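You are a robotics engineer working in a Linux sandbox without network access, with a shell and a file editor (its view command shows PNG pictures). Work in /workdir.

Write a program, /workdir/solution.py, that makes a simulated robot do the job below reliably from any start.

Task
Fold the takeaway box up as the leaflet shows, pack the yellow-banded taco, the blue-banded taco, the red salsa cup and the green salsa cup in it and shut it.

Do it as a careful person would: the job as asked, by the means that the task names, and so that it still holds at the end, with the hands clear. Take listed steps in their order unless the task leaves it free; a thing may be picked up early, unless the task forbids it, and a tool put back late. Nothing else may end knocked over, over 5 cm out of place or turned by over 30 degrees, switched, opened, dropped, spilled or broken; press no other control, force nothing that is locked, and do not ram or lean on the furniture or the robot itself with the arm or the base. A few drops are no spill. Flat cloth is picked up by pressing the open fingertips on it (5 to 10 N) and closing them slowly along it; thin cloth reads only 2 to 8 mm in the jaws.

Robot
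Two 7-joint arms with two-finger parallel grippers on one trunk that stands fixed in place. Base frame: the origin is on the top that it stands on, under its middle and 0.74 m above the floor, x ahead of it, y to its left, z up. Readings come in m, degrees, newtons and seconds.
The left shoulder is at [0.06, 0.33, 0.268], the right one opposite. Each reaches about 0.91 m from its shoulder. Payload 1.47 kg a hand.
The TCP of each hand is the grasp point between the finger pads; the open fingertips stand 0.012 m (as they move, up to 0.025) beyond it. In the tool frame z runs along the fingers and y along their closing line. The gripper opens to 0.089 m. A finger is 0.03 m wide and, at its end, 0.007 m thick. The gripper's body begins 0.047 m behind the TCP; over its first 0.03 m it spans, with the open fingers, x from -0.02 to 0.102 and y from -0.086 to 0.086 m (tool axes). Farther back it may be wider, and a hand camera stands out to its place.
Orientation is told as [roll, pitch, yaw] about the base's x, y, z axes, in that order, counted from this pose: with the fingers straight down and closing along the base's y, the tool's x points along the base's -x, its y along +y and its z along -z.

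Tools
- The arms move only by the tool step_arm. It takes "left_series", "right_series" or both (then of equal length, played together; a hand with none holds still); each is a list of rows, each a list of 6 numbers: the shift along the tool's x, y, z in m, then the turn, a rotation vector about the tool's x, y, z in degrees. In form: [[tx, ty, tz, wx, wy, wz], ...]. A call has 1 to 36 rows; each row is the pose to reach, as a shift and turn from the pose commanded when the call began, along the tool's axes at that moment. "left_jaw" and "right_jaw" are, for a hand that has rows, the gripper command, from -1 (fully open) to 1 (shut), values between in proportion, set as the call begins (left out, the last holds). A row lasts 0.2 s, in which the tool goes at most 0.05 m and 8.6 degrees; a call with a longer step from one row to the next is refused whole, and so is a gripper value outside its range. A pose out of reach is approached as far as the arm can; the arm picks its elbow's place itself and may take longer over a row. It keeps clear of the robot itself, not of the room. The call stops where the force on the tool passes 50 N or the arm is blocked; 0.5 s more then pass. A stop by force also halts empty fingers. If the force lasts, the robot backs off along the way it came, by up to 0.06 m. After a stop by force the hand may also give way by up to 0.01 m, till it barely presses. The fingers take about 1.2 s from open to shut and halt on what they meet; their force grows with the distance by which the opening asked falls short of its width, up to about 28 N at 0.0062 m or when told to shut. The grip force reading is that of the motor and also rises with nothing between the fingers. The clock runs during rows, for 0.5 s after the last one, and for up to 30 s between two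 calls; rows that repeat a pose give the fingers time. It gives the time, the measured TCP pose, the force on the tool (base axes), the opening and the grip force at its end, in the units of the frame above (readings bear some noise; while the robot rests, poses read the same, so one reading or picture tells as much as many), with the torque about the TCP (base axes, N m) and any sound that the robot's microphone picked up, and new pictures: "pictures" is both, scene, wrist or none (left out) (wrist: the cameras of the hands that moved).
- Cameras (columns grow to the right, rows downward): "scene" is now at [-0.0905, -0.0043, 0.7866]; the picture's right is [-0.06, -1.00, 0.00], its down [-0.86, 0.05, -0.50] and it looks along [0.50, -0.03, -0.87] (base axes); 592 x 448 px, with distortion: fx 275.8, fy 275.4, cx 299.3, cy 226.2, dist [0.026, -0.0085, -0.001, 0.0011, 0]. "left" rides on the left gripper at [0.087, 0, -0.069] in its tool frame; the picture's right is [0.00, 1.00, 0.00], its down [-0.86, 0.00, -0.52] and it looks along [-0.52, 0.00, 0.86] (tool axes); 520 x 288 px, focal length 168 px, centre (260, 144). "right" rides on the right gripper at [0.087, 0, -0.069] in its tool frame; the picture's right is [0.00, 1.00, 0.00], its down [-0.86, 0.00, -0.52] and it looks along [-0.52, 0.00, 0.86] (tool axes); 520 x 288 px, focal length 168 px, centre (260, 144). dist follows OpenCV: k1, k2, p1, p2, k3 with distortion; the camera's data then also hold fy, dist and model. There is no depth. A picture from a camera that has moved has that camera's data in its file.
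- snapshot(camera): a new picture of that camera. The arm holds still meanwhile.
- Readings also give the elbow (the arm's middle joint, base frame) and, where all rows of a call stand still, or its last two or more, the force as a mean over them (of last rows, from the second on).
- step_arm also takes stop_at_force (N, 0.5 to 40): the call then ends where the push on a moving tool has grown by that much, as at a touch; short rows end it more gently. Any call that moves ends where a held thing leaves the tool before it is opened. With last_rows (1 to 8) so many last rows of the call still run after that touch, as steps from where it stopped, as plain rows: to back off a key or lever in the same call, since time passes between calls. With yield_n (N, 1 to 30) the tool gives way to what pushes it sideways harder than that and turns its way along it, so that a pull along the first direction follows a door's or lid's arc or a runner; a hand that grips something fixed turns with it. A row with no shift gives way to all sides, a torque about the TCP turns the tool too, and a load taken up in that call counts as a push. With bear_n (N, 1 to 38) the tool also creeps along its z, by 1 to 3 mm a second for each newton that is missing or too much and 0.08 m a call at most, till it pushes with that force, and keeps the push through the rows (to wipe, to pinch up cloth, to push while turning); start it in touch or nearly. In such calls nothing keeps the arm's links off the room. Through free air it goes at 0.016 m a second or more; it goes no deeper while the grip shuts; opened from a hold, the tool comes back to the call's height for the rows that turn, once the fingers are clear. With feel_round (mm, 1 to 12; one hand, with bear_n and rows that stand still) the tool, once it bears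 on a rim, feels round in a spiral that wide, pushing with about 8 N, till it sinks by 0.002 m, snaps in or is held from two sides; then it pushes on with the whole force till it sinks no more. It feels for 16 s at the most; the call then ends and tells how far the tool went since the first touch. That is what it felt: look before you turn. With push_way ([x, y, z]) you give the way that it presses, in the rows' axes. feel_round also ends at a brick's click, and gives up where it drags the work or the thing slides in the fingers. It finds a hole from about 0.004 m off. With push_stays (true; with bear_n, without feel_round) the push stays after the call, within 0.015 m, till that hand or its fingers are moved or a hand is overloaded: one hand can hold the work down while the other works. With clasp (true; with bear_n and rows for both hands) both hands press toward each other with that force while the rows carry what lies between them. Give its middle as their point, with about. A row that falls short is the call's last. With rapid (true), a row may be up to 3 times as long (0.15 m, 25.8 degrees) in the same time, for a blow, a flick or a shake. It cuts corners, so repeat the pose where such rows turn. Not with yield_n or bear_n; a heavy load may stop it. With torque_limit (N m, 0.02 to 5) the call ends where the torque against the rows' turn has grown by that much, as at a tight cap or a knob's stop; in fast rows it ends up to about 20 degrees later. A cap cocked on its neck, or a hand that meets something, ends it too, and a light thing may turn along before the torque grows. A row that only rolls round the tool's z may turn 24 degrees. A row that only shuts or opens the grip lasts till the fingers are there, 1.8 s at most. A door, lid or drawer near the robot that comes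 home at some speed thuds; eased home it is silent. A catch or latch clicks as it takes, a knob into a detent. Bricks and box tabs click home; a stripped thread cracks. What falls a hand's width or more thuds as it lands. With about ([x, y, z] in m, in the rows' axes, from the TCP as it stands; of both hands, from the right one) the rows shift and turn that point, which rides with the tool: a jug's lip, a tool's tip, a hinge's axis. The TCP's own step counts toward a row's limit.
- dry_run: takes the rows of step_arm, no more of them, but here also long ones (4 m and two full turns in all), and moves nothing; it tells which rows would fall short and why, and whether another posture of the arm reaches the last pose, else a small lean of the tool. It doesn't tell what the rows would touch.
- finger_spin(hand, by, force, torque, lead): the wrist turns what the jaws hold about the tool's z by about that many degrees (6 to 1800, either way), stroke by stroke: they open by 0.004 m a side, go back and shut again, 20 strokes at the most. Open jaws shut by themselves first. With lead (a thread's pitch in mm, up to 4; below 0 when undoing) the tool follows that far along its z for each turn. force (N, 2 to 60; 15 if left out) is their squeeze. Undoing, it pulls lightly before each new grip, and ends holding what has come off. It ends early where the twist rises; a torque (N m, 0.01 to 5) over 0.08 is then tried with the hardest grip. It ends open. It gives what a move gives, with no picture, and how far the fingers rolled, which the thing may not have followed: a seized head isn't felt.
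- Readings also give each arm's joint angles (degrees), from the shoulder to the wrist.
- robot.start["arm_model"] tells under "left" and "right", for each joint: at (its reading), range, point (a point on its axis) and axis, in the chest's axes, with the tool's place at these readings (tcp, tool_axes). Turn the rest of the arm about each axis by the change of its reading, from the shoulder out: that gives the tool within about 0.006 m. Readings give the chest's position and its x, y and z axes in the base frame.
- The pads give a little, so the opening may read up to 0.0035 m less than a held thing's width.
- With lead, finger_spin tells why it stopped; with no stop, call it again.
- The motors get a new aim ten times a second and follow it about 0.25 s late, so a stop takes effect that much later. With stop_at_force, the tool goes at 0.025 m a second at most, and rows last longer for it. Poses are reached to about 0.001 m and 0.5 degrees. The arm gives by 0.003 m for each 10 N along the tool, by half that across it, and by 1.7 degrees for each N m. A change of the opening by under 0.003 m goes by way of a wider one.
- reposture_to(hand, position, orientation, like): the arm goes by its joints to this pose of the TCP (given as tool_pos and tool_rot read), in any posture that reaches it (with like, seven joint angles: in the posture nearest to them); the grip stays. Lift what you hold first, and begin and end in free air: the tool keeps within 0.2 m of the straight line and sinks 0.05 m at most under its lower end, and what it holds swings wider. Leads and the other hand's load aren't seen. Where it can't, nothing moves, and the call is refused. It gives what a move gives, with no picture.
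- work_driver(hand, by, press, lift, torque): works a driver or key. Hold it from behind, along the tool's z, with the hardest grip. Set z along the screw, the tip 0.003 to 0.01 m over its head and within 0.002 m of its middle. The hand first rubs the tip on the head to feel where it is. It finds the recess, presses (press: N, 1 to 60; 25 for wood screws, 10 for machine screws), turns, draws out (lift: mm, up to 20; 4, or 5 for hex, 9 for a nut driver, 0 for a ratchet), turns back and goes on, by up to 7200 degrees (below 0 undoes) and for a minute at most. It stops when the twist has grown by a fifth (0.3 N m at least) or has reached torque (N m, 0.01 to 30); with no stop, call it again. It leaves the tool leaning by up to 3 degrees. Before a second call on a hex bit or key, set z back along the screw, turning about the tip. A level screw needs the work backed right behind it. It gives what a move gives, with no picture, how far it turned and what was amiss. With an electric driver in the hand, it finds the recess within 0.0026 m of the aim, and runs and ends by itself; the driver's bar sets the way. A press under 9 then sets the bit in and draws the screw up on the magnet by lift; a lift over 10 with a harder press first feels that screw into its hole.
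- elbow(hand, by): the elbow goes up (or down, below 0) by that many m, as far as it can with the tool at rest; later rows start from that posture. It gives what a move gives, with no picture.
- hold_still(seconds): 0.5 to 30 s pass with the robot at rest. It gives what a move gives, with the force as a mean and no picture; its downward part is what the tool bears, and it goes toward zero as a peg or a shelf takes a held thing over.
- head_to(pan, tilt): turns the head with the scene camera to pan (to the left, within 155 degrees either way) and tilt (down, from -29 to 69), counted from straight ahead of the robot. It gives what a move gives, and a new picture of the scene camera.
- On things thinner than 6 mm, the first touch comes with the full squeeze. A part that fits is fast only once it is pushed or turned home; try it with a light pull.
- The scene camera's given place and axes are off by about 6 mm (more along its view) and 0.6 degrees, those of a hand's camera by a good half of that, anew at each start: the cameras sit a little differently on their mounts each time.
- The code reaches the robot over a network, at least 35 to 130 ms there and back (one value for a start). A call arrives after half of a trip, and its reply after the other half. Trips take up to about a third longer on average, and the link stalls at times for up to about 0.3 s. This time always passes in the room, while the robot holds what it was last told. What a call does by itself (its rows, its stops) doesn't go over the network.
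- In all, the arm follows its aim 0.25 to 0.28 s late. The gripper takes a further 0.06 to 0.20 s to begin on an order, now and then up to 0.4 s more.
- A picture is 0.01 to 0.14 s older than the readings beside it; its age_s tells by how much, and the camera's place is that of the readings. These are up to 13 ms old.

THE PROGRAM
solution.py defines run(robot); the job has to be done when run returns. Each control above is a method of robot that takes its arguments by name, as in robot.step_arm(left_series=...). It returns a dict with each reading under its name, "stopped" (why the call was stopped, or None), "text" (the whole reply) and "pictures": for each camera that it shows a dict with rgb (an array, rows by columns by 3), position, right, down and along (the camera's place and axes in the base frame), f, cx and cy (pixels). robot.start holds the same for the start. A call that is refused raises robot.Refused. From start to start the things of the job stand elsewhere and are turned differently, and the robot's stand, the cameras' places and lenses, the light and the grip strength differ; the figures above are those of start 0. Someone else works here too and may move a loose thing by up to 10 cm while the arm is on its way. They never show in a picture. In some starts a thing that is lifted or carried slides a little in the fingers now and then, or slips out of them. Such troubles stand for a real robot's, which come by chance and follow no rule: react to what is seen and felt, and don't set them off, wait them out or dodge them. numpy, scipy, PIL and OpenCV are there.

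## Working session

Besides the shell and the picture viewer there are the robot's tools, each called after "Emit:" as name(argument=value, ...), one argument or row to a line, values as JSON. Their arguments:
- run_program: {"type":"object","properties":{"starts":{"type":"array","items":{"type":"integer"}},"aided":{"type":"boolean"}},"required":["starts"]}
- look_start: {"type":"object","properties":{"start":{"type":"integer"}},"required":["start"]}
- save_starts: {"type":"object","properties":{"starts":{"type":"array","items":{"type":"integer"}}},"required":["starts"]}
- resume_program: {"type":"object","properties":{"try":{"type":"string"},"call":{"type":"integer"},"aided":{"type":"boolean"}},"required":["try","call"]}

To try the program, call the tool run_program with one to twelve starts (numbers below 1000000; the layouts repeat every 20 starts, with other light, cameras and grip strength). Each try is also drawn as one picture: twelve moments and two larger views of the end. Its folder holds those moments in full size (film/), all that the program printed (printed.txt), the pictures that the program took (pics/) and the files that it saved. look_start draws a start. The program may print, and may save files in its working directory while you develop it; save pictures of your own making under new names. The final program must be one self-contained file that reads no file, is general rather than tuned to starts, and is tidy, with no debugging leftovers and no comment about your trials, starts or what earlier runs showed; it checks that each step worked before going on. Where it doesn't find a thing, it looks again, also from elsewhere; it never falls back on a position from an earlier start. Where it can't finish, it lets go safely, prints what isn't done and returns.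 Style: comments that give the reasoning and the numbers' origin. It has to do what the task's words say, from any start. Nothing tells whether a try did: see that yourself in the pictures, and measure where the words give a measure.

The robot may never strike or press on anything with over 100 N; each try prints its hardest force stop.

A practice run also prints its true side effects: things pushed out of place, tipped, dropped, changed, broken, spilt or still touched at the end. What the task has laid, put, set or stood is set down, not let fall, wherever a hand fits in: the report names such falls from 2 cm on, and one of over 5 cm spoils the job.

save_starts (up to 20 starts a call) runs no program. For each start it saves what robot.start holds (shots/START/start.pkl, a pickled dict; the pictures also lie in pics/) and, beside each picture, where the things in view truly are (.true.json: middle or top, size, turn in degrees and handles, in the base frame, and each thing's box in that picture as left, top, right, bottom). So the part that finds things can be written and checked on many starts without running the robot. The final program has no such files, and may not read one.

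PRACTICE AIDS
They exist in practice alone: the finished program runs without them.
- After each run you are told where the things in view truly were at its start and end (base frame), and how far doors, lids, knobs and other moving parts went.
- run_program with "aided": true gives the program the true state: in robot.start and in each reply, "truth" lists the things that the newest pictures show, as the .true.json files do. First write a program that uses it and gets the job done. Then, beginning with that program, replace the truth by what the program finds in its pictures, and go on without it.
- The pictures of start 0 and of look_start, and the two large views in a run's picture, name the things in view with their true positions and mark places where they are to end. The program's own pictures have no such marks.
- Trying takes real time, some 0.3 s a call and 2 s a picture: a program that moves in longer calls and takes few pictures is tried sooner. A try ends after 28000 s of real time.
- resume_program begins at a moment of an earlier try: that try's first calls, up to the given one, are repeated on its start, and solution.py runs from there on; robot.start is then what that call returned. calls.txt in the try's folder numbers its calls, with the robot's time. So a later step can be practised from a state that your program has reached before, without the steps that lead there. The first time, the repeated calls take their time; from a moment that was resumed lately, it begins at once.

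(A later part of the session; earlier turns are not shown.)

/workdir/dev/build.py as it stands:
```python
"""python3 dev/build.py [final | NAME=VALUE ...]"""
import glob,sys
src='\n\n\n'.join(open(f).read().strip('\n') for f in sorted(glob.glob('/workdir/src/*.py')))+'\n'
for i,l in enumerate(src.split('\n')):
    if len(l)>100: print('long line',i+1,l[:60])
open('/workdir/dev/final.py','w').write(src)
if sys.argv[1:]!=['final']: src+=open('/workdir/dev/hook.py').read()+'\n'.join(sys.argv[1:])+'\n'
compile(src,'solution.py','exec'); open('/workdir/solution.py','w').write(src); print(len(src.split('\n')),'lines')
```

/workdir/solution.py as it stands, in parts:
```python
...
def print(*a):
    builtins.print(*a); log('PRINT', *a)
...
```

```bash
cd /workdir; cat src/00_head.py src/90_main.py
```

```text
"""Fold a takeaway box from its flat blank, pack two tacos and two salsa cups, and shut it.

Order of the work, as on the leaflet: front and back wall up, their ears in, each side wall up
and rolled over the ears till its tabs click, food in, the lid's wings in, lid down with its
flap tucked behind the front wall.

Card springs back by 45 to 70 degrees, so every crease is bent well past its place and held for
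some seconds. A flat panel cannot be got at from above, so the blank is worked at the table's
edge, where a finger can come from below. After each step the hands draw back and a jointed
model of the card is fitted to the pictures; it gives the box's place and every fold's angle.

Lengths are in m and angles in degrees unless said otherwise. The box frame has its origin in
the middle of the box's floor, X toward the front wall, Y to the left and Z up.
"""
import contextlib
import itertools
import math
import re
from functools import partial

import cv2
import numpy as np
from scipy.spatial import cKDTree
from scipy.spatial.transform import Rotation

HANDS = ('left', 'right')
SIDE = {'left': 1, 'right': -1}
OTHER = {'left': 'right', 'right': 'left'}


class GiveUp(Exception):
    """The job cannot be carried on."""


def unit(vector):
    return np.asarray(vector, float) / np.linalg.norm(vector)


def heading(angle):
    """Cosine and sine of an angle."""
    return np.array([math.cos(math.radians(angle)), math.sin(math.radians(angle))])


def turned(rotation_vector):
    """Matrix (or matrices) of a rotation vector in degrees."""
    return Rotation.from_rotvec(rotation_vector, degrees=True).as_matrix()


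def wrapped(angle, period=360):
    return (angle + period / 2) % period - period / 2


# ---------------------------------------------------------------------------- the job

EAR_IN = 65  # from this angle on, the rising side wall pushes an ear the rest of the way


def steps(job):
    """The work in its order: what each step is, how to tell that it is done, and how to do it."""
    def bent(angle, *folds):
        return lambda: min(job.card[fold] for fold in folds) > angle

    yield 'find the blank', lambda: job.edge is not None, partial(survey, job)
    yield 'raise the front wall', bent(72, 'front'), partial(fold_front, job)
    yield 'crease the back wall', bent(14, 'back'), partial(crease_back, job)
    for hand in (job.right, job.left):
        yield (f'crease the {hand.name} rim', bent(35, f'{hand.name} rim'),
               partial(crease_rim, job, hand))
    yield 'raise the back wall', bent(76, 'back'), partial(fold_back, job)
    for hand in (job.left, job.right):
        yield (f'fold the {hand.name} ears in',
               bent(EAR_IN, f'{hand.name} front ear', f'{hand.name} back ear'),
               partial(fold_ears, job, hand))
    yield 'lock one side wall', lambda: len(job.locked) > 0, partial(fold_side, job)
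    yield 'lock the other side wall', lambda: len(job.locked) > 1, partial(fold_side, job)
    for name in TACOS + CUPS:
        if name == CUPS[0]:
            yield ('make room for the cups', lambda: job.packed[TACOS[1]][1] < -0.008,
                   partial(push_tacos, job))
        yield f'pack the {name}', lambda name=name: name in job.packed, partial(pack, job, name)
    for hand in (job.left, job.right):
        yield (f'fold the {hand.name} wing in', bent(87, f'{hand.name} wing'),
               partial(fold_wing, job, hand))
    yield ('crease the flap and the lid', lambda: job.card['tuck'] > 40 and job.card['lid'] > 12,
           partial(crease_lid, job))
    yield 'shut the lid', lambda: job.card['back'] + job.card['lid'] > 174, partial(shut, job)
    yield ("bring the box back from the table's edge", lambda: job.card['x'] + WALL_X < job.edge,
           partial(push_back, job))


def back_out(job):
    """Let go and draw back along the fingers. The hand that holds the box down goes last."""
    for hand in sorted(job.hands.values(), key=lambda hand: hand.force[2]):
        if hand.laden and hand.grip > 2:
            hand.go(hand.pose * [1, 1, 0, 1, 1, 1], touch=4)
        hand.laden = False
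        if hand.width > 0.0012 and hand.grip > 2:
            hand.jaws(min(hand.width + 0.02, OPEN))
        pose = hand.pose
        if Room(hand, hand.width).gaps(pose[None])[0] < 0.02:
            with contextlib.suppress(Upset):  # as far as the arm can
                hand.go([pose, pose - np.r_[0.07 * tool_axes(pose)[:, 2], 0, 0, 0]], pace=0.015)


def see_to(job, what, done, step):
    """Do a step till it is seen to be done; after an upset, draw back and look first."""
    upset = False
    for tries_left in range(4, -1, -1):
        try:
            if upset:
                back_out(job)
                job.worked = list(FOLDS)
                if job.edge is not None:
                    take_stance(job)  # a retry may need another posture than the arm drifted into
                    review(job.left)
                upset = False
            if done():
                return
            if tries_left:
                step()
        except (Upset, job.robot.Refused) as reason:
            print(f'While trying to {what}: {reason}.')
            upset = True
    raise GiveUp(f'four tries to {what} have failed')


def run(robot):
    job = Job(robot)
    to_do = list(steps(job))
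    try:
        while to_do:
            see_to(job, *to_do[0])
            del to_do[0]
        print('The box is folded, packed and shut.')
    except GiveUp as reason:
        with contextlib.suppress(Upset, robot.Refused):
            back_out(job)
        print(f'Stopped, as {reason}. Not done: {"; ".join(what for what, _, _ in to_do)}.')
```

```bash
cd /workdir; python3 dev/build.py final; grep -n -i -E "truth|pickle|open\(|debug|hook|Spy|log\(|start [0-9]|trial|TODO" solution.py; python3 -c "import solution; print('imports ok')"; md5sum solution.py
```

```text
2025 lines
209:        logs = np.log(cv2.GaussianBlur(self.rgb, (0, 0), 0.6) + 3)
imports ok
44680c21e04a76382cc654236641d376  solution.py
```

Emit:
run_program(
  starts=[1000,1001,1002,1003,1004,1005,1006,1007,1008,1009,1010,1011],
  aided=false,
)

```text
start 1000: the program ran to its end; ended at 919 s after 418 calls; force stops 0; side effects: none; picture: runs/092_start1000/film.png
truly, at the start (base frame, m): takeaway box middle [0.277, 0.038, 0.002], turned 80.0 degrees; yellow-banded taco middle [0.093, -0.197, 0.014], turned 5.0 degrees; takeaway box inside top [0.273, 0.039, 0.003], turned 80.0 degrees; blue-banded taco middle [0.212, -0.279, 0.014], turned 111.0 degrees; red salsa cup middle [0.233, 0.344, 0.015], turned 48.0 degrees; green salsa cup middle [0.306, 0.318, 0.015], turned -81.0 degrees; takeaway box left front ear middle [0.345, -0.099, 0.002], turned to -0.0 degrees (shut 90.0, open 0.0); takeaway box front wall middle [0.368, 0.022, 0.002], turned to 0.0 degrees (shut 90.0, open 0.0); takeaway box left outer wall middle [0.254, -0.087, 0.002], turned to 0.0 degrees (shut 90.0, open 0.0); takeaway box left wall top middle [0.248, -0.119, 0.002], turned to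 0.0 degrees (shut 90.0, open 0.0); takeaway box left inner wall middle [0.243, -0.15, 0.002], turned to 0.0 degrees (shut 90.0, open 0.0); takeaway box right inner wall middle [0.31, 0.227, 0.002], turned to 0.0 degrees (shut 90.0, open 0.0); takeaway box right front ear middle [0.389, 0.144, 0.002], turned to -0.0 degrees (shut 90.0, open 0.0); takeaway box right wall top middle [0.305, 0.196, 0.002], turned to 0.0 degrees (shut 90.0, open 0.0); takeaway box right outer wall middle [0.299, 0.164, 0.002], turned to 0.0 degrees (shut 90.0, open 0.0); takeaway box left back ear middle [0.164, -0.067, 0.002], turned to 0.0 degrees (shut 90.0, open 0.0)
truly, at the end (base frame, m): takeaway box middle [0.344, 0.0, 0.002], turned 90.0 degrees; yellow-banded taco middle [0.093, -0.197, 0.014], turned 5.0 degrees; takeaway box inside top [0.34, 0.0, 0.003], turned 90.0 degrees; blue-banded taco middle [0.212, -0.279, 0.014], turned 111.0 degrees; red salsa cup middle [0.233, 0.344, 0.015], turned 48.0 degrees; green salsa cup middle [0.306, 0.318, 0.015], turned -81.0 degrees; takeaway box right wall top middle [0.344, 0.095, 0.06], turned to 85.1 degrees (shut 90.0, open 0.0); takeaway box left lid wing middle [0.275, -0.108, 0.124], turned to 1.1 degrees (shut 90.0, open 0.0); takeaway box right lid wing middle [0.274, 0.108, 0.124], turned to 0.1 degrees (shut 90.0, open 0.0); takeaway box left wall top middle [0.344, -0.095, 0.06], turned to 86.7 degrees (shut 90.0, open 0.0); takeaway box right outer wall middle [0.344, 0.099, 0.031], turned to 89.5 degrees (shut 90.0, open 0.0); takeaway box left outer wall middle [0.344, -0.098, 0.031], turned to 89.5 degrees (shut 90.0, open 0.0); takeaway box right inner wall middle [0.344, 0.092, 0.032], turned to 94.1 degrees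 (shut 90.0, open 0.0); takeaway box left inner wall middle [0.344, -0.091, 0.031], turned to 92.6 degrees (shut 90.0, open 0.0); takeaway box tuck flap middle [0.271, 0.0, 0.21], turned to -0.0 degrees (shut 90.0, open 0.0); takeaway box lid middle [0.274, 0.0, 0.122], turned to 0.8 degrees (shut 90.0, open 0.0)
truly, parts that move: takeaway box left front ear turns from 90 (shut) to 0 (open) degrees: -0 at the start, -47.5 to 150.4 on the way, 89.5 at the end; takeaway box front wall turns from 90 (shut) to 0 (open) degrees: 0 at the start, 0 to 151.6 on the way, 87.6 at the end; takeaway box left outer wall turns from 90 (shut) to 0 (open) degrees: 0 at the start, 0 to 90.4 on the way, 89.5 at the end; takeaway box left wall top turns from 90 (shut) to 0 (open) degrees: 0 at the start, 0 to 98.1 on the way, 86.7 at the end; takeaway box left inner wall turns from 90 (shut) to 0 (open) degrees: 0 at the start, 0 to 109.7 on the way, 92.6 at the end; takeaway box right inner wall turns from 90 (shut) to 0 (open) degrees: 0 at the start, 0 to 109.5 on the way, 94.1 at the end; takeaway box right front ear turns from 90 (shut) to 0 (open) degrees: -0 at the start, -47.5 to 138.9 on the way, 89.5 at the end; takeaway box right wall top turns from 90 (shut) to 0 (open) degrees: 0 at the start, 0 to 98.4 on the way, 85.1 at the end
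While trying to pack the yellow-banded taco: the yellow-banded taco is gone.
While trying to pack the yellow-banded taco: the yellow-banded taco is gone.
While trying to pack the yellow-banded taco: the yellow-banded taco is gone.
While trying to pack the yellow-banded taco: the yellow-banded taco is gone.
Stopped, as four tries to pack the yellow-banded taco have failed. Not done: pack the yellow-banded taco; pack the blue-banded taco; make room for the cups; pack the red salsa cup; pack the green salsa cup; fold the left wing in; fold the right wing in; crease the flap and the lid; shut the lid; bring the box back from the table's edge.

start 1001: the program ran to its end; ended at 1209 s after 580 calls; force stops 0; side effects: none; picture: runs/092_start1001/film.png
truly, at the start (base frame, m): takeaway box middle [0.256, 0.061, 0.002], turned 109.0 degrees; yellow-banded taco middle [0.146, -0.191, 0.014], turned 112.0 degrees; takeaway box inside top [0.252, 0.06, 0.003], turned 109.0 degrees; blue-banded taco middle [0.301, -0.331, 0.014], turned 68.0 degrees; green salsa cup middle [0.337, 0.418, 0.015], turned 117.0 degrees; takeaway box left front ear middle [0.383, -0.025, 0.002], turned to -0.0 degrees (shut 90.0, open 0.0); takeaway box left wall top middle [0.309, -0.09, 0.002], turned to 0.0 degrees (shut 90.0, open 0.0); takeaway box left outer wall middle [0.298, -0.059, 0.002], turned to 0.0 degrees (shut 90.0, open 0.0); takeaway box left inner wall middle [0.32, -0.12, 0.002], turned to 0.0 degrees (shut 90.0, open 0.0); takeaway box right front ear middle [0.301, 0.208, 0.002], turned to -0.0 degrees (shut 90.0, open 0.0); takeaway box front wall middle [0.343, 0.092, 0.002], turned to 0.0 degrees (shut 90.0, open 0.0); takeaway box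 left back ear middle [0.21, -0.086, 0.002], turned to 0.0 degrees (shut 90.0, open 0.0); takeaway box right inner wall middle [0.192, 0.242, 0.002], turned to 0.0 degrees (shut 90.0, open 0.0); takeaway box right wall top middle [0.203, 0.212, 0.002], turned to 0.0 degrees (shut 90.0, open 0.0); takeaway box right outer wall middle [0.213, 0.181, 0.002], turned to 0.0 degrees (shut 90.0, open 0.0); takeaway box back wall middle [0.168, 0.03, 0.002], turned to -0.0 degrees (shut 90.0, open 0.0)
truly, at the end (base frame, m): takeaway box right wall top middle [0.327, 0.095, 0.06], turned to 84.3 degrees (shut 90.0, open 0.0); takeaway box left wall top middle [0.32, -0.096, 0.06], turned to 85.1 degrees (shut 90.0, open 0.0); takeaway box right outer wall middle [0.327, 0.098, 0.031], turned to 89.5 degrees (shut 90.0, open 0.0); takeaway box left lid wing middle [0.321, -0.085, 0.036], turned to 96.1 degrees (shut 90.0, open 0.0); takeaway box right inner wall middle [0.327, 0.091, 0.032], turned to 94.9 degrees (shut 90.0, open 0.0); takeaway box left outer wall middle [0.319, -0.099, 0.031], turned to 89.5 degrees (shut 90.0, open 0.0); takeaway box left inner wall middle [0.32, -0.092, 0.032], turned to 94.1 degrees (shut 90.0, open 0.0); takeaway box lid middle [0.323, 0.0, 0.057], turned to 90.8 degrees (shut 90.0, open 0.0); takeaway box front wall middle [0.389, -0.003, 0.03], turned to 87.6 degrees (shut 90.0, open 0.0); takeaway box tuck flap middle [0.385, -0.003, 0.029], turned to 88.8 degrees (shut 90.0, open 0.0); takeaway box back wall middle [0.26, 0.002, 0.031], turned to 91.3 degrees (shut 90.0, open 0.0)
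truly, parts that move: takeaway box left front ear turns from 90 (shut) to 0 (open) degrees: -0 at the start, -51.6 to 143.9 on the way, 89.5 at the end; takeaway box left wall top turns from 90 (shut) to 0 (open) degrees: 0 at the start, 0 to 98.1 on the way, 85.1 at the end; takeaway box left outer wall turns from 90 (shut) to 0 (open) degrees: 0 at the start, 0 to 90.4 on the way, 89.5 at the end; takeaway box left inner wall turns from 90 (shut) to 0 (open) degrees: 0 at the start, 0 to 109.3 on the way, 94.1 at the end; takeaway box right front ear turns from 90 (shut) to 0 (open) degrees: -0 at the start, -51.6 to 149.9 on the way, 89.5 at the end; takeaway box front wall turns from 90 (shut) to 0 (open) degrees: 0 at the start, 0 to 152.7 on the way, 87.6 at the end; takeaway box left back ear turns from 90 (shut) to 0 (open) degrees: 0 at the start, -28 to 152.7 on the way, 89.5 at the end; takeaway box right inner wall turns from 90 (shut) to 0 (open) degrees: 0 at the start, 0 to 109.7 on the way, 94.9 at the end
While trying to pack the yellow-banded taco: the yellow-banded taco is gone.
The box is folded, packed and shut.

start 1002: the program ran to its end; ended at 1166 s after 558 calls; force stops 0; side effects: none; picture: runs/092_start1002/film.png
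truly, at the start (base frame, m): takeaway box middle [0.255, -0.086, 0.002], turned 79.0 degrees; yellow-banded taco middle [0.343, -0.319, 0.014], turned -39.0 degrees; takeaway box inside top [0.251, -0.085, 0.003], turned 79.0 degrees; blue-banded taco middle [0.219, -0.377, 0.014], turned -79.0 degrees; red salsa cup middle [0.098, 0.193, 0.015], turned -146.0 degrees; green salsa cup middle [0.19, 0.233, 0.015], turned 37.0 degrees; takeaway box right front ear middle [0.368, 0.019, 0.002], turned to -0.0 degrees (shut 90.0, open 0.0); takeaway box right wall top middle [0.285, 0.071, 0.002], turned to 0.0 degrees (shut 90.0, open 0.0); takeaway box left front ear middle [0.322, -0.224, 0.002], turned to -0.0 degrees (shut 90.0, open 0.0); takeaway box right outer wall middle [0.279, 0.04, 0.002], turned to 0.0 degrees (shut 90.0, open 0.0); takeaway box right inner wall middle [0.291, 0.103, 0.002], turned to 0.0 degrees (shut 90.0, open 0.0); takeaway box front wall middle [0.346, -0.103, 0.002], turned to 0.0 degrees (shut 90.0, open 0.0); takeaway box left wall top middle [0.225, -0.243, 0.002], turned to 0.0 degrees (shut 90.0, open 0.0); takeaway box left inner wall middle [0.219, -0.274, 0.002], turned to 0.0 degrees (shut 90.0, open 0.0); takeaway box left outer wall middle [0.231, -0.211, 0.002], turned to 0.0 degrees (shut 90.0, open 0.0); takeaway box right back ear middle [0.188, 0.053, 0.002], turned to 0.0 degrees (shut 90.0, open 0.0)
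truly, at the end (base frame, m): takeaway box left wall top middle [0.324, -0.097, 0.06], turned to 87.8 degrees (shut 90.0, open 0.0); takeaway box right wall top middle [0.324, 0.093, 0.06], turned to 88.0 degrees (shut 90.0, open 0.0); takeaway box left lid wing middle [0.325, -0.087, 0.036], turned to 95.8 degrees (shut 90.0, open 0.0); takeaway box left outer wall middle [0.324, -0.101, 0.031], turned to 89.5 degrees (shut 90.0, open 0.0); takeaway box right outer wall middle [0.324, 0.096, 0.031], turned to 89.5 degrees (shut 90.0, open 0.0); takeaway box right lid wing middle [0.325, 0.082, 0.036], turned to 96.5 degrees (shut 90.0, open 0.0); takeaway box left inner wall middle [0.324, -0.094, 0.031], turned to 91.5 degrees (shut 90.0, open 0.0); takeaway box right inner wall middle [0.324, 0.089, 0.031], turned to 91.2 degrees (shut 90.0, open 0.0); takeaway box lid middle [0.324, -0.002, 0.057], turned to 90.8 degrees (shut 90.0, open 0.0); takeaway box front wall middle [0.389, -0.002, 0.03], turned to 89.0 degrees (shut 90.0, open 0.0); takeaway box back wall middle [0.261, -0.002, 0.031], turned to 91.3 degrees (shut 90.0, open 0.0)
truly, parts that move: takeaway box right front ear turns from 90 (shut) to 0 (open) degrees: -0 at the start, -50.6 to 149.6 on the way, 89.6 at the end; takeaway box right wall top turns from 90 (shut) to 0 (open) degrees: 0 at the start, 0 to 98.1 on the way, 88 at the end; takeaway box left front ear turns from 90 (shut) to 0 (open) degrees: -0 at the start, -50.6 to 150.6 on the way, 89.6 at the end; takeaway box right outer wall turns from 90 (shut) to 0 (open) degrees: 0 at the start, -0.1 to 90.4 on the way, 89.5 at the end; takeaway box right inner wall turns from 90 (shut) to 0 (open) degrees: 0 at the start, 0 to 108.7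 on the way, 91.2 at the end; takeaway box front wall turns from 90 (shut) to 0 (open) degrees: 0 at the start, 0 to 152.4 on the way, 89 at the end; takeaway box left wall top turns from 90 (shut) to 0 (open) degrees: 0 at the start, 0 to 98.1 on the way, 87.8 at the end; takeaway box left inner wall turns from 90 (shut) to 0 (open) degrees: 0 at the start, 0 to 109.4 on the way, 91.5 at the end
The box is folded, packed and shut.

start 1003: the program ran to its end; ended at 1136 s after 536 calls; force stops 0; side effects: none; picture: runs/092_start1003/film.png
truly, at the start (base frame, m): takeaway box middle [0.226, 0.087, 0.002], turned 87.0 degrees; yellow-banded taco middle [0.222, -0.231, 0.014], turned -47.0 degrees; takeaway box inside top [0.222, 0.087, 0.003], turned 87.0 degrees; blue-banded taco middle [0.277, -0.345, 0.014], turned 19.0 degrees; red salsa cup middle [0.364, 0.384, 0.015], turned -133.0 degrees; green salsa cup middle [0.182, 0.369, 0.015], turned 155.0 degrees; takeaway box left front ear middle [0.313, -0.04, 0.002], turned to -0.0 degrees (shut 90.0, open 0.0); takeaway box right front ear middle [0.324, 0.206, 0.002], turned to -0.0 degrees (shut 90.0, open 0.0); takeaway box front wall middle [0.319, 0.083, 0.002], turned to 0.0 degrees (shut 90.0, open 0.0); takeaway box left outer wall middle [0.221, -0.04, 0.002], turned to 0.0 degrees (shut 90.0, open 0.0); takeaway box left wall top middle [0.219, -0.073, 0.002], turned to 0.0 degrees (shut 90.0, open 0.0); takeaway box left inner wall middle [0.218, -0.104, 0.002], turned to 0.0 degrees (shut 90.0, open 0.0); takeaway box right wall top middle [0.234, 0.247, 0.002], turned to 0.0 degrees (shut 90.0, open 0.0); takeaway box right inner wall middle [0.235, 0.279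, 0.002], turned to 0.0 degrees (shut 90.0, open 0.0); takeaway box right outer wall middle [0.232, 0.215, 0.002], turned to 0.0 degrees (shut 90.0, open 0.0); takeaway box left back ear middle [0.129, -0.032, 0.002], turned to 0.0 degrees (shut 90.0, open 0.0)
truly, at the end (base frame, m): takeaway box right wall top middle [0.327, 0.096, 0.06], turned to 86.1 degrees (shut 90.0, open 0.0); takeaway box left wall top middle [0.324, -0.094, 0.06], turned to 90.4 degrees (shut 90.0, open 0.0); takeaway box right lid wing middle [0.327, 0.087, 0.036], turned to 94.3 degrees (shut 90.0, open 0.0); takeaway box right outer wall middle [0.327, 0.1, 0.031], turned to 89.5 degrees (shut 90.0, open 0.0); takeaway box right inner wall middle [0.327, 0.093, 0.031], turned to 93.2 degrees (shut 90.0, open 0.0); takeaway box left lid wing middle [0.325, -0.084, 0.036], turned to 95.5 degrees (shut 90.0, open 0.0); takeaway box left outer wall middle [0.324, -0.097, 0.031], turned to 89.5 degrees (shut 90.0, open 0.0); takeaway box left inner wall middle [0.324, -0.09, 0.031], turned to 88.9 degrees (shut 90.0, open 0.0); takeaway box lid middle [0.325, 0.001, 0.057], turned to 90.8 degrees (shut 90.0, open 0.0); takeaway box front wall middle [0.39, 0.0, 0.03], turned to 89.0 degrees (shut 90.0, open 0.0); takeaway box back wall middle [0.262, 0.002, 0.031], turned to 91.3 degrees (shut 90.0, open 0.0)
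truly, parts that move: takeaway box left front ear turns from 90 (shut) to 0 (open) degrees: -0 at the start, -47.5 to 152.6 on the way, 89.6 at the end; takeaway box right front ear turns from 90 (shut) to 0 (open) degrees: -0 at the start, -47.5 to 150.8 on the way, 89.6 at the end; takeaway box front wall turns from 90 (shut) to 0 (open) degrees: 0 at the start, 0 to 151.6 on the way, 89 at the end; takeaway box left outer wall turns from 90 (shut) to 0 (open) degrees: 0 at the start, 0 to 90.4 on the way, 89.5 at the end; takeaway box left wall top turns from 90 (shut) to 0 (open) degrees: 0 at the start, 0 to 98.1 on the way, 90.4 at the end; takeaway box left inner wall turns from 90 (shut) to 0 (open) degrees: 0 at the start, 0 to 110 on the way, 88.9 at the end; takeaway box right wall top turns from 90 (shut) to 0 (open) degrees: 0 at the start, 0 to 98 on the way, 86.1 at the end; takeaway box right inner wall turns from 90 (shut) to 0 (open) degrees: 0 at the start, 0 to 109 on the way, 93.2 at the end
The box is folded, packed and shut.

start 1004: the program ran to its end; ended at 1176 s after 569 calls; force stops 0; side effects: none; picture: runs/092_start1004/film.png
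truly, at the start (base frame, m): takeaway box middle [0.273, 0.063, 0.002], turned 92.0 degrees; yellow-banded taco middle [0.268, -0.254, 0.014], turned -49.0 degrees; takeaway box inside top [0.269, 0.063, 0.003], turned 92.0 degrees; blue-banded taco middle [0.151, -0.193, 0.014], turned -50.0 degrees; red salsa cup middle [0.314, 0.408, 0.015], turned -126.0 degrees; takeaway box left front ear middle [0.369, -0.057, 0.002], turned to -0.0 degrees (shut 90.0, open 0.0); takeaway box left outer wall middle [0.277, -0.065, 0.002], turned to 0.0 degrees (shut 90.0, open 0.0); takeaway box front wall middle [0.365, 0.066, 0.002], turned to 0.0 degrees (shut 90.0, open 0.0); takeaway box left wall top middle [0.278, -0.097, 0.002], turned to 0.0 degrees (shut 90.0, open 0.0); takeaway box right inner wall middle [0.266, 0.255, 0.002], turned to 0.0 degrees (shut 90.0, open 0.0); takeaway box left inner wall middle [0.279, -0.129, 0.002], turned to 0.0 degrees (shut 90.0, open 0.0); takeaway box right front ear middle [0.36, 0.189, 0.002], turned to -0.0 degrees (shut 90.0, open 0.0); takeaway box right wall top middle [0.267, 0.223, 0.002], turned to 0.0 degrees (shut 90.0, open 0.0); takeaway box right outer wall middle [0.268, 0.19, 0.002], turned to 0.0 degrees (shut 90.0, open 0.0); takeaway box left back ear middle [0.185, -0.064, 0.002], turned to 0.0 degrees (shut 90.0, open 0.0); takeaway box back wall middle [0.18, 0.06, 0.002], turned to -0.0 degrees (shut 90.0, open 0.0)
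truly, at the end (base frame, m): takeaway box left wall top middle [0.327, -0.097, 0.06], turned to 85.0 degrees (shut 90.0, open 0.0); takeaway box right wall top middle [0.328, 0.093, 0.06], turned to 89.8 degrees (shut 90.0, open 0.0); takeaway box left lid wing middle [0.328, -0.087, 0.036], turned to 95.9 degrees (shut 90.0, open 0.0); takeaway box right lid wing middle [0.329, 0.083, 0.036], turned to 94.9 degrees (shut 90.0, open 0.0); takeaway box left outer wall middle [0.327, -0.101, 0.031], turned to 89.5 degrees (shut 90.0, open 0.0); takeaway box right outer wall middle [0.328, 0.097, 0.031], turned to 89.5 degrees (shut 90.0, open 0.0); takeaway box left inner wall middle [0.327, -0.093, 0.032], turned to 94.3 degrees (shut 90.0, open 0.0); takeaway box right inner wall middle [0.328, 0.089, 0.031], turned to 89.5 degrees (shut 90.0, open 0.0); takeaway box lid middle [0.327, -0.002, 0.057], turned to 90.8 degrees (shut 90.0, open 0.0); takeaway box front wall middle [0.392, -0.002, 0.03], turned to 89.1 degrees (shut 90.0, open 0.0); takeaway box back wall middle [0.264, -0.002, 0.031], turned to 91.3 degrees (shut 90.0, open 0.0)
truly, parts that move: takeaway box left front ear turns from 90 (shut) to 0 (open) degrees: -0 at the start, -49 to 150.4 on the way, 89.6 at the end; takeaway box left outer wall turns from 90 (shut) to 0 (open) degrees: 0 at the start, 0 to 90.4 on the way, 89.5 at the end; takeaway box front wall turns from 90 (shut) to 0 (open) degrees: 0 at the start, 0 to 152 on the way, 89.1 at the end; takeaway box left wall top turns from 90 (shut) to 0 (open) degrees: 0 at the start, 0 to 97.9 on the way, 85 at the end; takeaway box right inner wall turns from 90 (shut) to 0 (open) degrees: 0 at the start, -1.1 to 109.9 on the way,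 89.5 at the end; takeaway box left inner wall turns from 90 (shut) to 0 (open) degrees: 0 at the start, 0 to 109.3 on the way, 94.3 at the end; takeaway box right front ear turns from 90 (shut) to 0 (open) degrees: -0 at the start, -49 to 145.7 on the way, 89.6 at the end; takeaway box right wall top turns from 90 (shut) to 0 (open) degrees: 0 at the start, 0 to 98.1 on the way, 89.8 at the end
The box is folded, packed and shut.

start 1005: the program ran to its end; ended at 230 s after 106 calls; force stops 0; side effects: none; picture: runs/092_start1005/film.png
truly, at the start (base frame, m): takeaway box middle [0.25, 0.051, 0.002], turned 86.0 degrees; yellow-banded taco middle [0.077, -0.144, 0.014], turned 110.0 degrees; takeaway box inside top [0.246, 0.051, 0.003], turned 86.0 degrees; blue-banded taco middle [0.208, -0.247, 0.014], turned -72.0 degrees; red salsa cup middle [0.276, 0.365, 0.015], turned 160.0 degrees; green salsa cup middle [0.314, 0.476, 0.015], turned 38.0 degrees; takeaway box left front ear middle [0.333, -0.079, 0.002], turned to -0.0 degrees (shut 90.0, open 0.0); takeaway box front wall middle [0.343, 0.044, 0.002], turned to 0.0 degrees (shut 90.0, open 0.0); takeaway box left outer wall middle [0.241, -0.076, 0.002], turned to 0.0 degrees (shut 90.0, open 0.0); takeaway box left wall top middle [0.238, -0.108, 0.002], turned to 0.0 degrees (shut 90.0, open 0.0); takeaway box left inner wall middle [0.236, -0.14, 0.002], turned to 0.0 degrees (shut 90.0, open 0.0); takeaway box right front ear middle [0.351, 0.167, 0.002], turned to -0.0 degrees (shut 90.0, open 0.0); takeaway box left back ear middle [0.15, -0.065, 0.002], turned to 0.0 degrees (shut 90.0, open 0.0); takeaway box right outer wall middle [0.26, 0.178, 0.002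], turned to 0.0 degrees (shut 90.0, open 0.0); takeaway box back wall middle [0.157, 0.058, 0.002], turned to -0.0 degrees (shut 90.0, open 0.0); takeaway box right wall top middle [0.262, 0.21, 0.002], turned to 0.0 degrees (shut 90.0, open 0.0)
truly, at the end (base frame, m): takeaway box middle [0.741, 0.24, -0.694], turned 79.0 degrees; yellow-banded taco middle [0.077, -0.144, 0.014], turned 110.0 degrees; blue-banded taco middle [0.208, -0.247, 0.014], turned -72.0 degrees; red salsa cup middle [0.276, 0.365, 0.015], turned 160.0 degrees; green salsa cup middle [0.314, 0.476, 0.015], turned 38.0 degrees
truly, parts that move: takeaway box left front ear turns from 90 (shut) to 0 (open) degrees: -0 at the start, -49.3 to -0 on the way, -25.1 at the end; takeaway box front wall turns from 90 (shut) to 0 (open) degrees: 0 at the start, 0 to 152.1 on the way, 90.4 at the end; takeaway box left outer wall turns from 90 (shut) to 0 (open) degrees: 0 at the start, 0 to 0.4 on the way, 0.4 at the end; takeaway box left wall top turns from 90 (shut) to 0 (open) degrees: 0 at the start, 0 to 0 on the way, -0 at the end; takeaway box left inner wall turns from 90 (shut) to 0 (open) degrees: 0 at the start, 0 to 0 on the way, -0 at the end; takeaway box right front ear turns from 90 (shut) to 0 (open) degrees: -0 at the start, -49.3 to -0 on the way, -25.1 at the end; takeaway box left back ear turns from 90 (shut) to 0 (open) degrees: 0 at the start, 0 to 0.2 on the way, 0.1 at the end; takeaway box right outer wall turns from 90 (shut) to 0 (open) degrees: 0 at the start, 0 to 0.2 on the way, 0.2 at the end
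Stopped, as the box cannot be made out. Not done: crease the back wall; crease the right rim; crease the left rim; raise the back wall; fold the left ears in; fold the right ears in; lock one side wall; lock the other side wall; pack the yellow-banded taco; pack the blue-banded taco; make room for the cups; pack the red salsa cup; pack the green salsa cup; fold the left wing in; fold the right wing in; crease the flap and the lid; shut the lid; bring the box back from the table's edge.

start 1006: the program ran to its end; ended at 1152 s after 547 calls; force stops 0; side effects: none; picture: runs/092_start1006/film.png
truly, at the start (base frame, m): takeaway box middle [0.182, -0.067, 0.002], turned 120.0 degrees; yellow-banded taco middle [0.23, -0.381, 0.014], turned -167.0 degrees; takeaway box inside top [0.178, -0.069, 0.003], turned 120.0 degrees; blue-banded taco middle [0.113, -0.494, 0.014], turned -22.0 degrees; red salsa cup middle [0.284, 0.193, 0.015], turned 54.0 degrees; green salsa cup middle [0.2, 0.219, 0.015], turned 139.0 degrees; takeaway box left front ear middle [0.323, -0.128, 0.002], turned to -0.0 degrees (shut 90.0, open 0.0); takeaway box front wall middle [0.262, -0.02, 0.002], turned to 0.0 degrees (shut 90.0, open 0.0); takeaway box left outer wall middle [0.246, -0.177, 0.002], turned to 0.0 degrees (shut 90.0, open 0.0); takeaway box left wall top middle [0.262, -0.205, 0.002], turned to 0.0 degrees (shut 90.0, open 0.0); takeaway box left inner wall middle [0.278, -0.233, 0.002], turned to 0.0 degrees (shut 90.0, open 0.0); takeaway box right front ear middle [0.199, 0.086, 0.002], turned to -0.0 degrees (shut 90.0, open 0.0); takeaway box right outer wall middle [0.118, 0.043, 0.002], turned to 0.0 degrees (shut 90.0, open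 0.0); takeaway box left back ear middle [0.164, -0.22, 0.002], turned to 0.0 degrees (shut 90.0, open 0.0); takeaway box right wall top middle [0.102, 0.071, 0.002], turned to 0.0 degrees (shut 90.0, open 0.0); takeaway box back wall middle [0.101, -0.114, 0.002], turned to -0.0 degrees (shut 90.0, open 0.0)
truly, at the end (base frame, m): takeaway box left wall top middle [0.278, -0.118, 0.06], turned to 83.3 degrees (shut 90.0, open 0.0); takeaway box right wall top middle [0.27, 0.073, 0.06], turned to 91.0 degrees (shut 90.0, open 0.0); takeaway box left outer wall middle [0.279, -0.121, 0.031], turned to 89.6 degrees (shut 90.0, open 0.0); takeaway box left inner wall middle [0.278, -0.114, 0.032], turned to 95.9 degrees (shut 90.0, open 0.0); takeaway box right lid wing middle [0.271, 0.062, 0.036], turned to 96.4 degrees (shut 90.0, open 0.0); takeaway box right outer wall middle [0.27, 0.076, 0.031], turned to 89.5 degrees (shut 90.0, open 0.0); takeaway box right inner wall middle [0.27, 0.069, 0.031], turned to 88.3 degrees (shut 90.0, open 0.0); takeaway box lid middle [0.274, -0.023, 0.057], turned to 90.8 degrees (shut 90.0, open 0.0); takeaway box front wall middle [0.339, -0.02, 0.03], turned to 89.0 degrees (shut 90.0, open 0.0); takeaway box back wall middle [0.211, -0.025, 0.031], turned to 91.3 degrees (shut 90.0, open 0.0)
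truly, parts that move: takeaway box left front ear turns from 90 (shut) to 0 (open) degrees: -0 at the start, -64.1 to 152.7 on the way, 89.6 at the end; takeaway box front wall turns from 90 (shut) to 0 (open) degrees: 0 at the start, 0 to 156.4 on the way, 89 at the end; takeaway box left outer wall turns from 90 (shut) to 0 (open) degrees: 0 at the start, -0.1 to 90 on the way, 89.6 at the end; takeaway box left wall top turns from 90 (shut) to 0 (open) degrees: 0 at the start, 0 to 98.4 on the way, 83.3 at the end; takeaway box left inner wall turns from 90 (shut) to 0 (open) degrees: 0 at the start, 0 to 100.3 on the way, 95.9 at the end; takeaway box right front ear turns from 90 (shut) to 0 (open) degrees: -0 at the start, -64.1 to 155.3 on the way, 89.6 at the end; takeaway box right outer wall turns from 90 (shut) to 0 (open) degrees: 0 at the start, 0 to 90.5 on the way, 89.5 at the end; takeaway box left back ear turns from 90 (shut) to 0 (open) degrees: 0 at the start, -25.2 to 143.4 on the way, 89.5 at the end
The box is folded, packed and shut.

start 1007: the program ran to its end; ended at 1316 s after 623 calls; force stops 0; side effects: none; picture: runs/092_start1007/film.png
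truly, at the start (base frame, m): takeaway box middle [0.276, 0.055, 0.002], turned 64.0 degrees; yellow-banded taco middle [0.079, -0.192, 0.014], turned 58.0 degrees; takeaway box inside top [0.272, 0.056, 0.003], turned 64.0 degrees; blue-banded taco middle [0.269, -0.307, 0.014], turned -139.0 degrees; red salsa cup middle [0.346, 0.324, 0.015], turned 79.0 degrees; green salsa cup middle [0.202, 0.375, 0.015], turned -73.0 degrees; takeaway box front wall middle [0.359, 0.014, 0.002], turned to 0.0 degrees (shut 90.0, open 0.0); takeaway box left front ear middle [0.305, -0.096, 0.002], turned to -0.0 degrees (shut 90.0, open 0.0); takeaway box left outer wall middle [0.22, -0.06, 0.002], turned to 0.0 degrees (shut 90.0, open 0.0); takeaway box left wall top middle [0.206, -0.089, 0.002], turned to 0.0 degrees (shut 90.0, open 0.0); takeaway box right front ear middle [0.412, 0.126, 0.002], turned to -0.0 degrees (shut 90.0, open 0.0); takeaway box left inner wall middle [0.192, -0.118, 0.002], turned to 0.0 degrees (shut 90.0, open 0.0); takeaway box right wall top middle [0.345, 0.199, 0.002], turned to 0.0 degrees (shut 90.0, open 0.0); takeaway box right outer wall middle [0.331, 0.169, 0.002], turned to 0.0 degrees (shut 90.0, open 0.0); takeaway box right inner wall middle [0.359, 0.227, 0.002], turned to 0.0 degrees (shut 90.0, open 0.0); takeaway box right back ear middle [0.247, 0.206, 0.002], turned to 0.0 degrees (shut 90.0, open 0.0)
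truly, at the end (base frame, m): takeaway box left wall top middle [0.324, -0.096, 0.06], turned to 88.1 degrees (shut 90.0, open 0.0); takeaway box right wall top middle [0.325, 0.095, 0.06], turned to 90.6 degrees (shut 90.0, open 0.0); takeaway box left lid wing middle [0.325, -0.086, 0.036], turned to 93.4 degrees (shut 90.0, open 0.0); takeaway box left outer wall middle [0.324, -0.099, 0.031], turned to 89.5 degrees (shut 90.0, open 0.0); takeaway box right outer wall middle [0.325, 0.098, 0.031], turned to 89.5 degrees (shut 90.0, open 0.0); takeaway box right lid wing middle [0.326, 0.084, 0.036], turned to 96.4 degrees (shut 90.0, open 0.0); takeaway box left inner wall middle [0.324, -0.092, 0.031], turned to 91.1 degrees (shut 90.0, open 0.0); takeaway box right inner wall middle [0.325, 0.091, 0.031], turned to 88.7 degrees (shut 90.0, open 0.0); takeaway box lid middle [0.324, -0.001, 0.057], turned to 90.8 degrees (shut 90.0, open 0.0); takeaway box front wall middle [0.389, -0.001, 0.03], turned to 89.0 degrees (shut 90.0, open 0.0); takeaway box back wall middle [0.261, 0.0, 0.031], turned to 91.3 degrees (shut 90.0, open 0.0)
truly, parts that move: takeaway box front wall turns from 90 (shut) to 0 (open) degrees: 0 at the start, 0 to 153 on the way, 89 at the end; takeaway box left front ear turns from 90 (shut) to 0 (open) degrees: -0 at the start, -52.8 to 150.2 on the way, 89.6 at the end; takeaway box left outer wall turns from 90 (shut) to 0 (open) degrees: 0 at the start, 0 to 90.4 on the way, 89.5 at the end; takeaway box left wall top turns from 90 (shut) to 0 (open) degrees: 0 at the start, 0 to 98 on the way, 88.1 at the end; takeaway box right front ear turns from 90 (shut) to 0 (open) degrees: -0 at the start, -52.8 to 151.3 on the way, 89.6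 at the end; takeaway box left inner wall turns from 90 (shut) to 0 (open) degrees: 0 at the start, 0 to 109.9 on the way, 91.1 at the end; takeaway box right wall top turns from 90 (shut) to 0 (open) degrees: 0 at the start, 0 to 98.6 on the way, 90.6 at the end; takeaway box right outer wall turns from 90 (shut) to 0 (open) degrees: 0 at the start, -0.1 to 90.4 on the way, 89.5 at the end
While trying to pack the yellow-banded taco: stopped in row 17 (right hand): the held thing left the tool; the commanded pose is now the measured one.
While trying to pack the yellow-banded taco: stopped in row 9 (right hand): the held thing left the tool; the commanded pose is now the measured one.
While trying to pack the blue-banded taco: stopped in row 10 (right hand): the held thing left the tool; the commanded pose is now the measured one.
The box is folded, packed and shut.

start 1008: the program ran to its end; ended at 1144 s after 548 calls; force stops 0; side effects: none; picture: runs/092_start1008/film.png
truly, at the start (base frame, m): takeaway box middle [0.259, 0.098, 0.002], turned 115.0 degrees; yellow-banded taco middle [0.043, -0.164, 0.014], turned 147.0 degrees; takeaway box inside top [0.255, 0.097, 0.003], turned 115.0 degrees; blue-banded taco middle [0.303, -0.311, 0.014], turned -159.0 degrees; red salsa cup middle [0.329, 0.368, 0.015], turned 52.0 degrees; green salsa cup middle [0.2, 0.377, 0.015], turned -117.0 degrees; takeaway box left inner wall middle [0.339, -0.075, 0.002], turned to 0.0 degrees (shut 90.0, open 0.0); takeaway box left wall top middle [0.326, -0.047, 0.002], turned to 0.0 degrees (shut 90.0, open 0.0); takeaway box left front ear middle [0.394, 0.025, 0.002], turned to -0.0 degrees (shut 90.0, open 0.0); takeaway box left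 outer wall middle [0.312, -0.017, 0.002], turned to 0.0 degrees (shut 90.0, open 0.0); takeaway box left back ear middle [0.227, -0.052, 0.002], turned to 0.0 degrees (shut 90.0, open 0.0); takeaway box front wall middle [0.343, 0.137, 0.002], turned to 0.0 degrees (shut 90.0, open 0.0); takeaway box right front ear middle [0.29, 0.249, 0.002], turned to -0.0 degrees (shut 90.0, open 0.0); takeaway box back wall middle [0.174, 0.059, 0.002], turned to -0.0 degrees (shut 90.0, open 0.0); takeaway box left lid wing middle [0.135, -0.078, 0.002], turned to 0.0 degrees (shut 90.0, open 0.0); takeaway box right wall top middle [0.191, 0.243, 0.002], turned to 0.0 degrees (shut 90.0, open 0.0)
truly, at the end (base frame, m): takeaway box right wall top middle [0.324, 0.095, 0.06], turned to 86.1 degrees (shut 90.0, open 0.0); takeaway box left wall top middle [0.318, -0.095, 0.06], turned to 87.3 degrees (shut 90.0, open 0.0); takeaway box right outer wall middle [0.325, 0.098, 0.031], turned to 89.5 degrees (shut 90.0, open 0.0); takeaway box right lid wing middle [0.325, 0.084, 0.036], turned to 98.0 degrees (shut 90.0, open 0.0); takeaway box left lid wing middle [0.319, -0.085, 0.036], turned to 95.8 degrees (shut 90.0, open 0.0); takeaway box left outer wall middle [0.318, -0.099, 0.031], turned to 89.5 degrees (shut 90.0, open 0.0); takeaway box right inner wall middle [0.324, 0.091, 0.031], turned to 93.1 degrees (shut 90.0, open 0.0); takeaway box left inner wall middle [0.318, -0.092, 0.031], turned to 91.9 degrees (shut 90.0, open 0.0); takeaway box lid middle [0.321, 0.0, 0.057], turned to 90.8 degrees (shut 90.0, open 0.0); takeaway box front wall middle [0.385, -0.003, 0.03], turned to 89.0 degrees (shut 90.0, open 0.0); takeaway box back wall middle [0.258, 0.002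, 0.031], turned to 91.3 degrees (shut 90.0, open 0.0)
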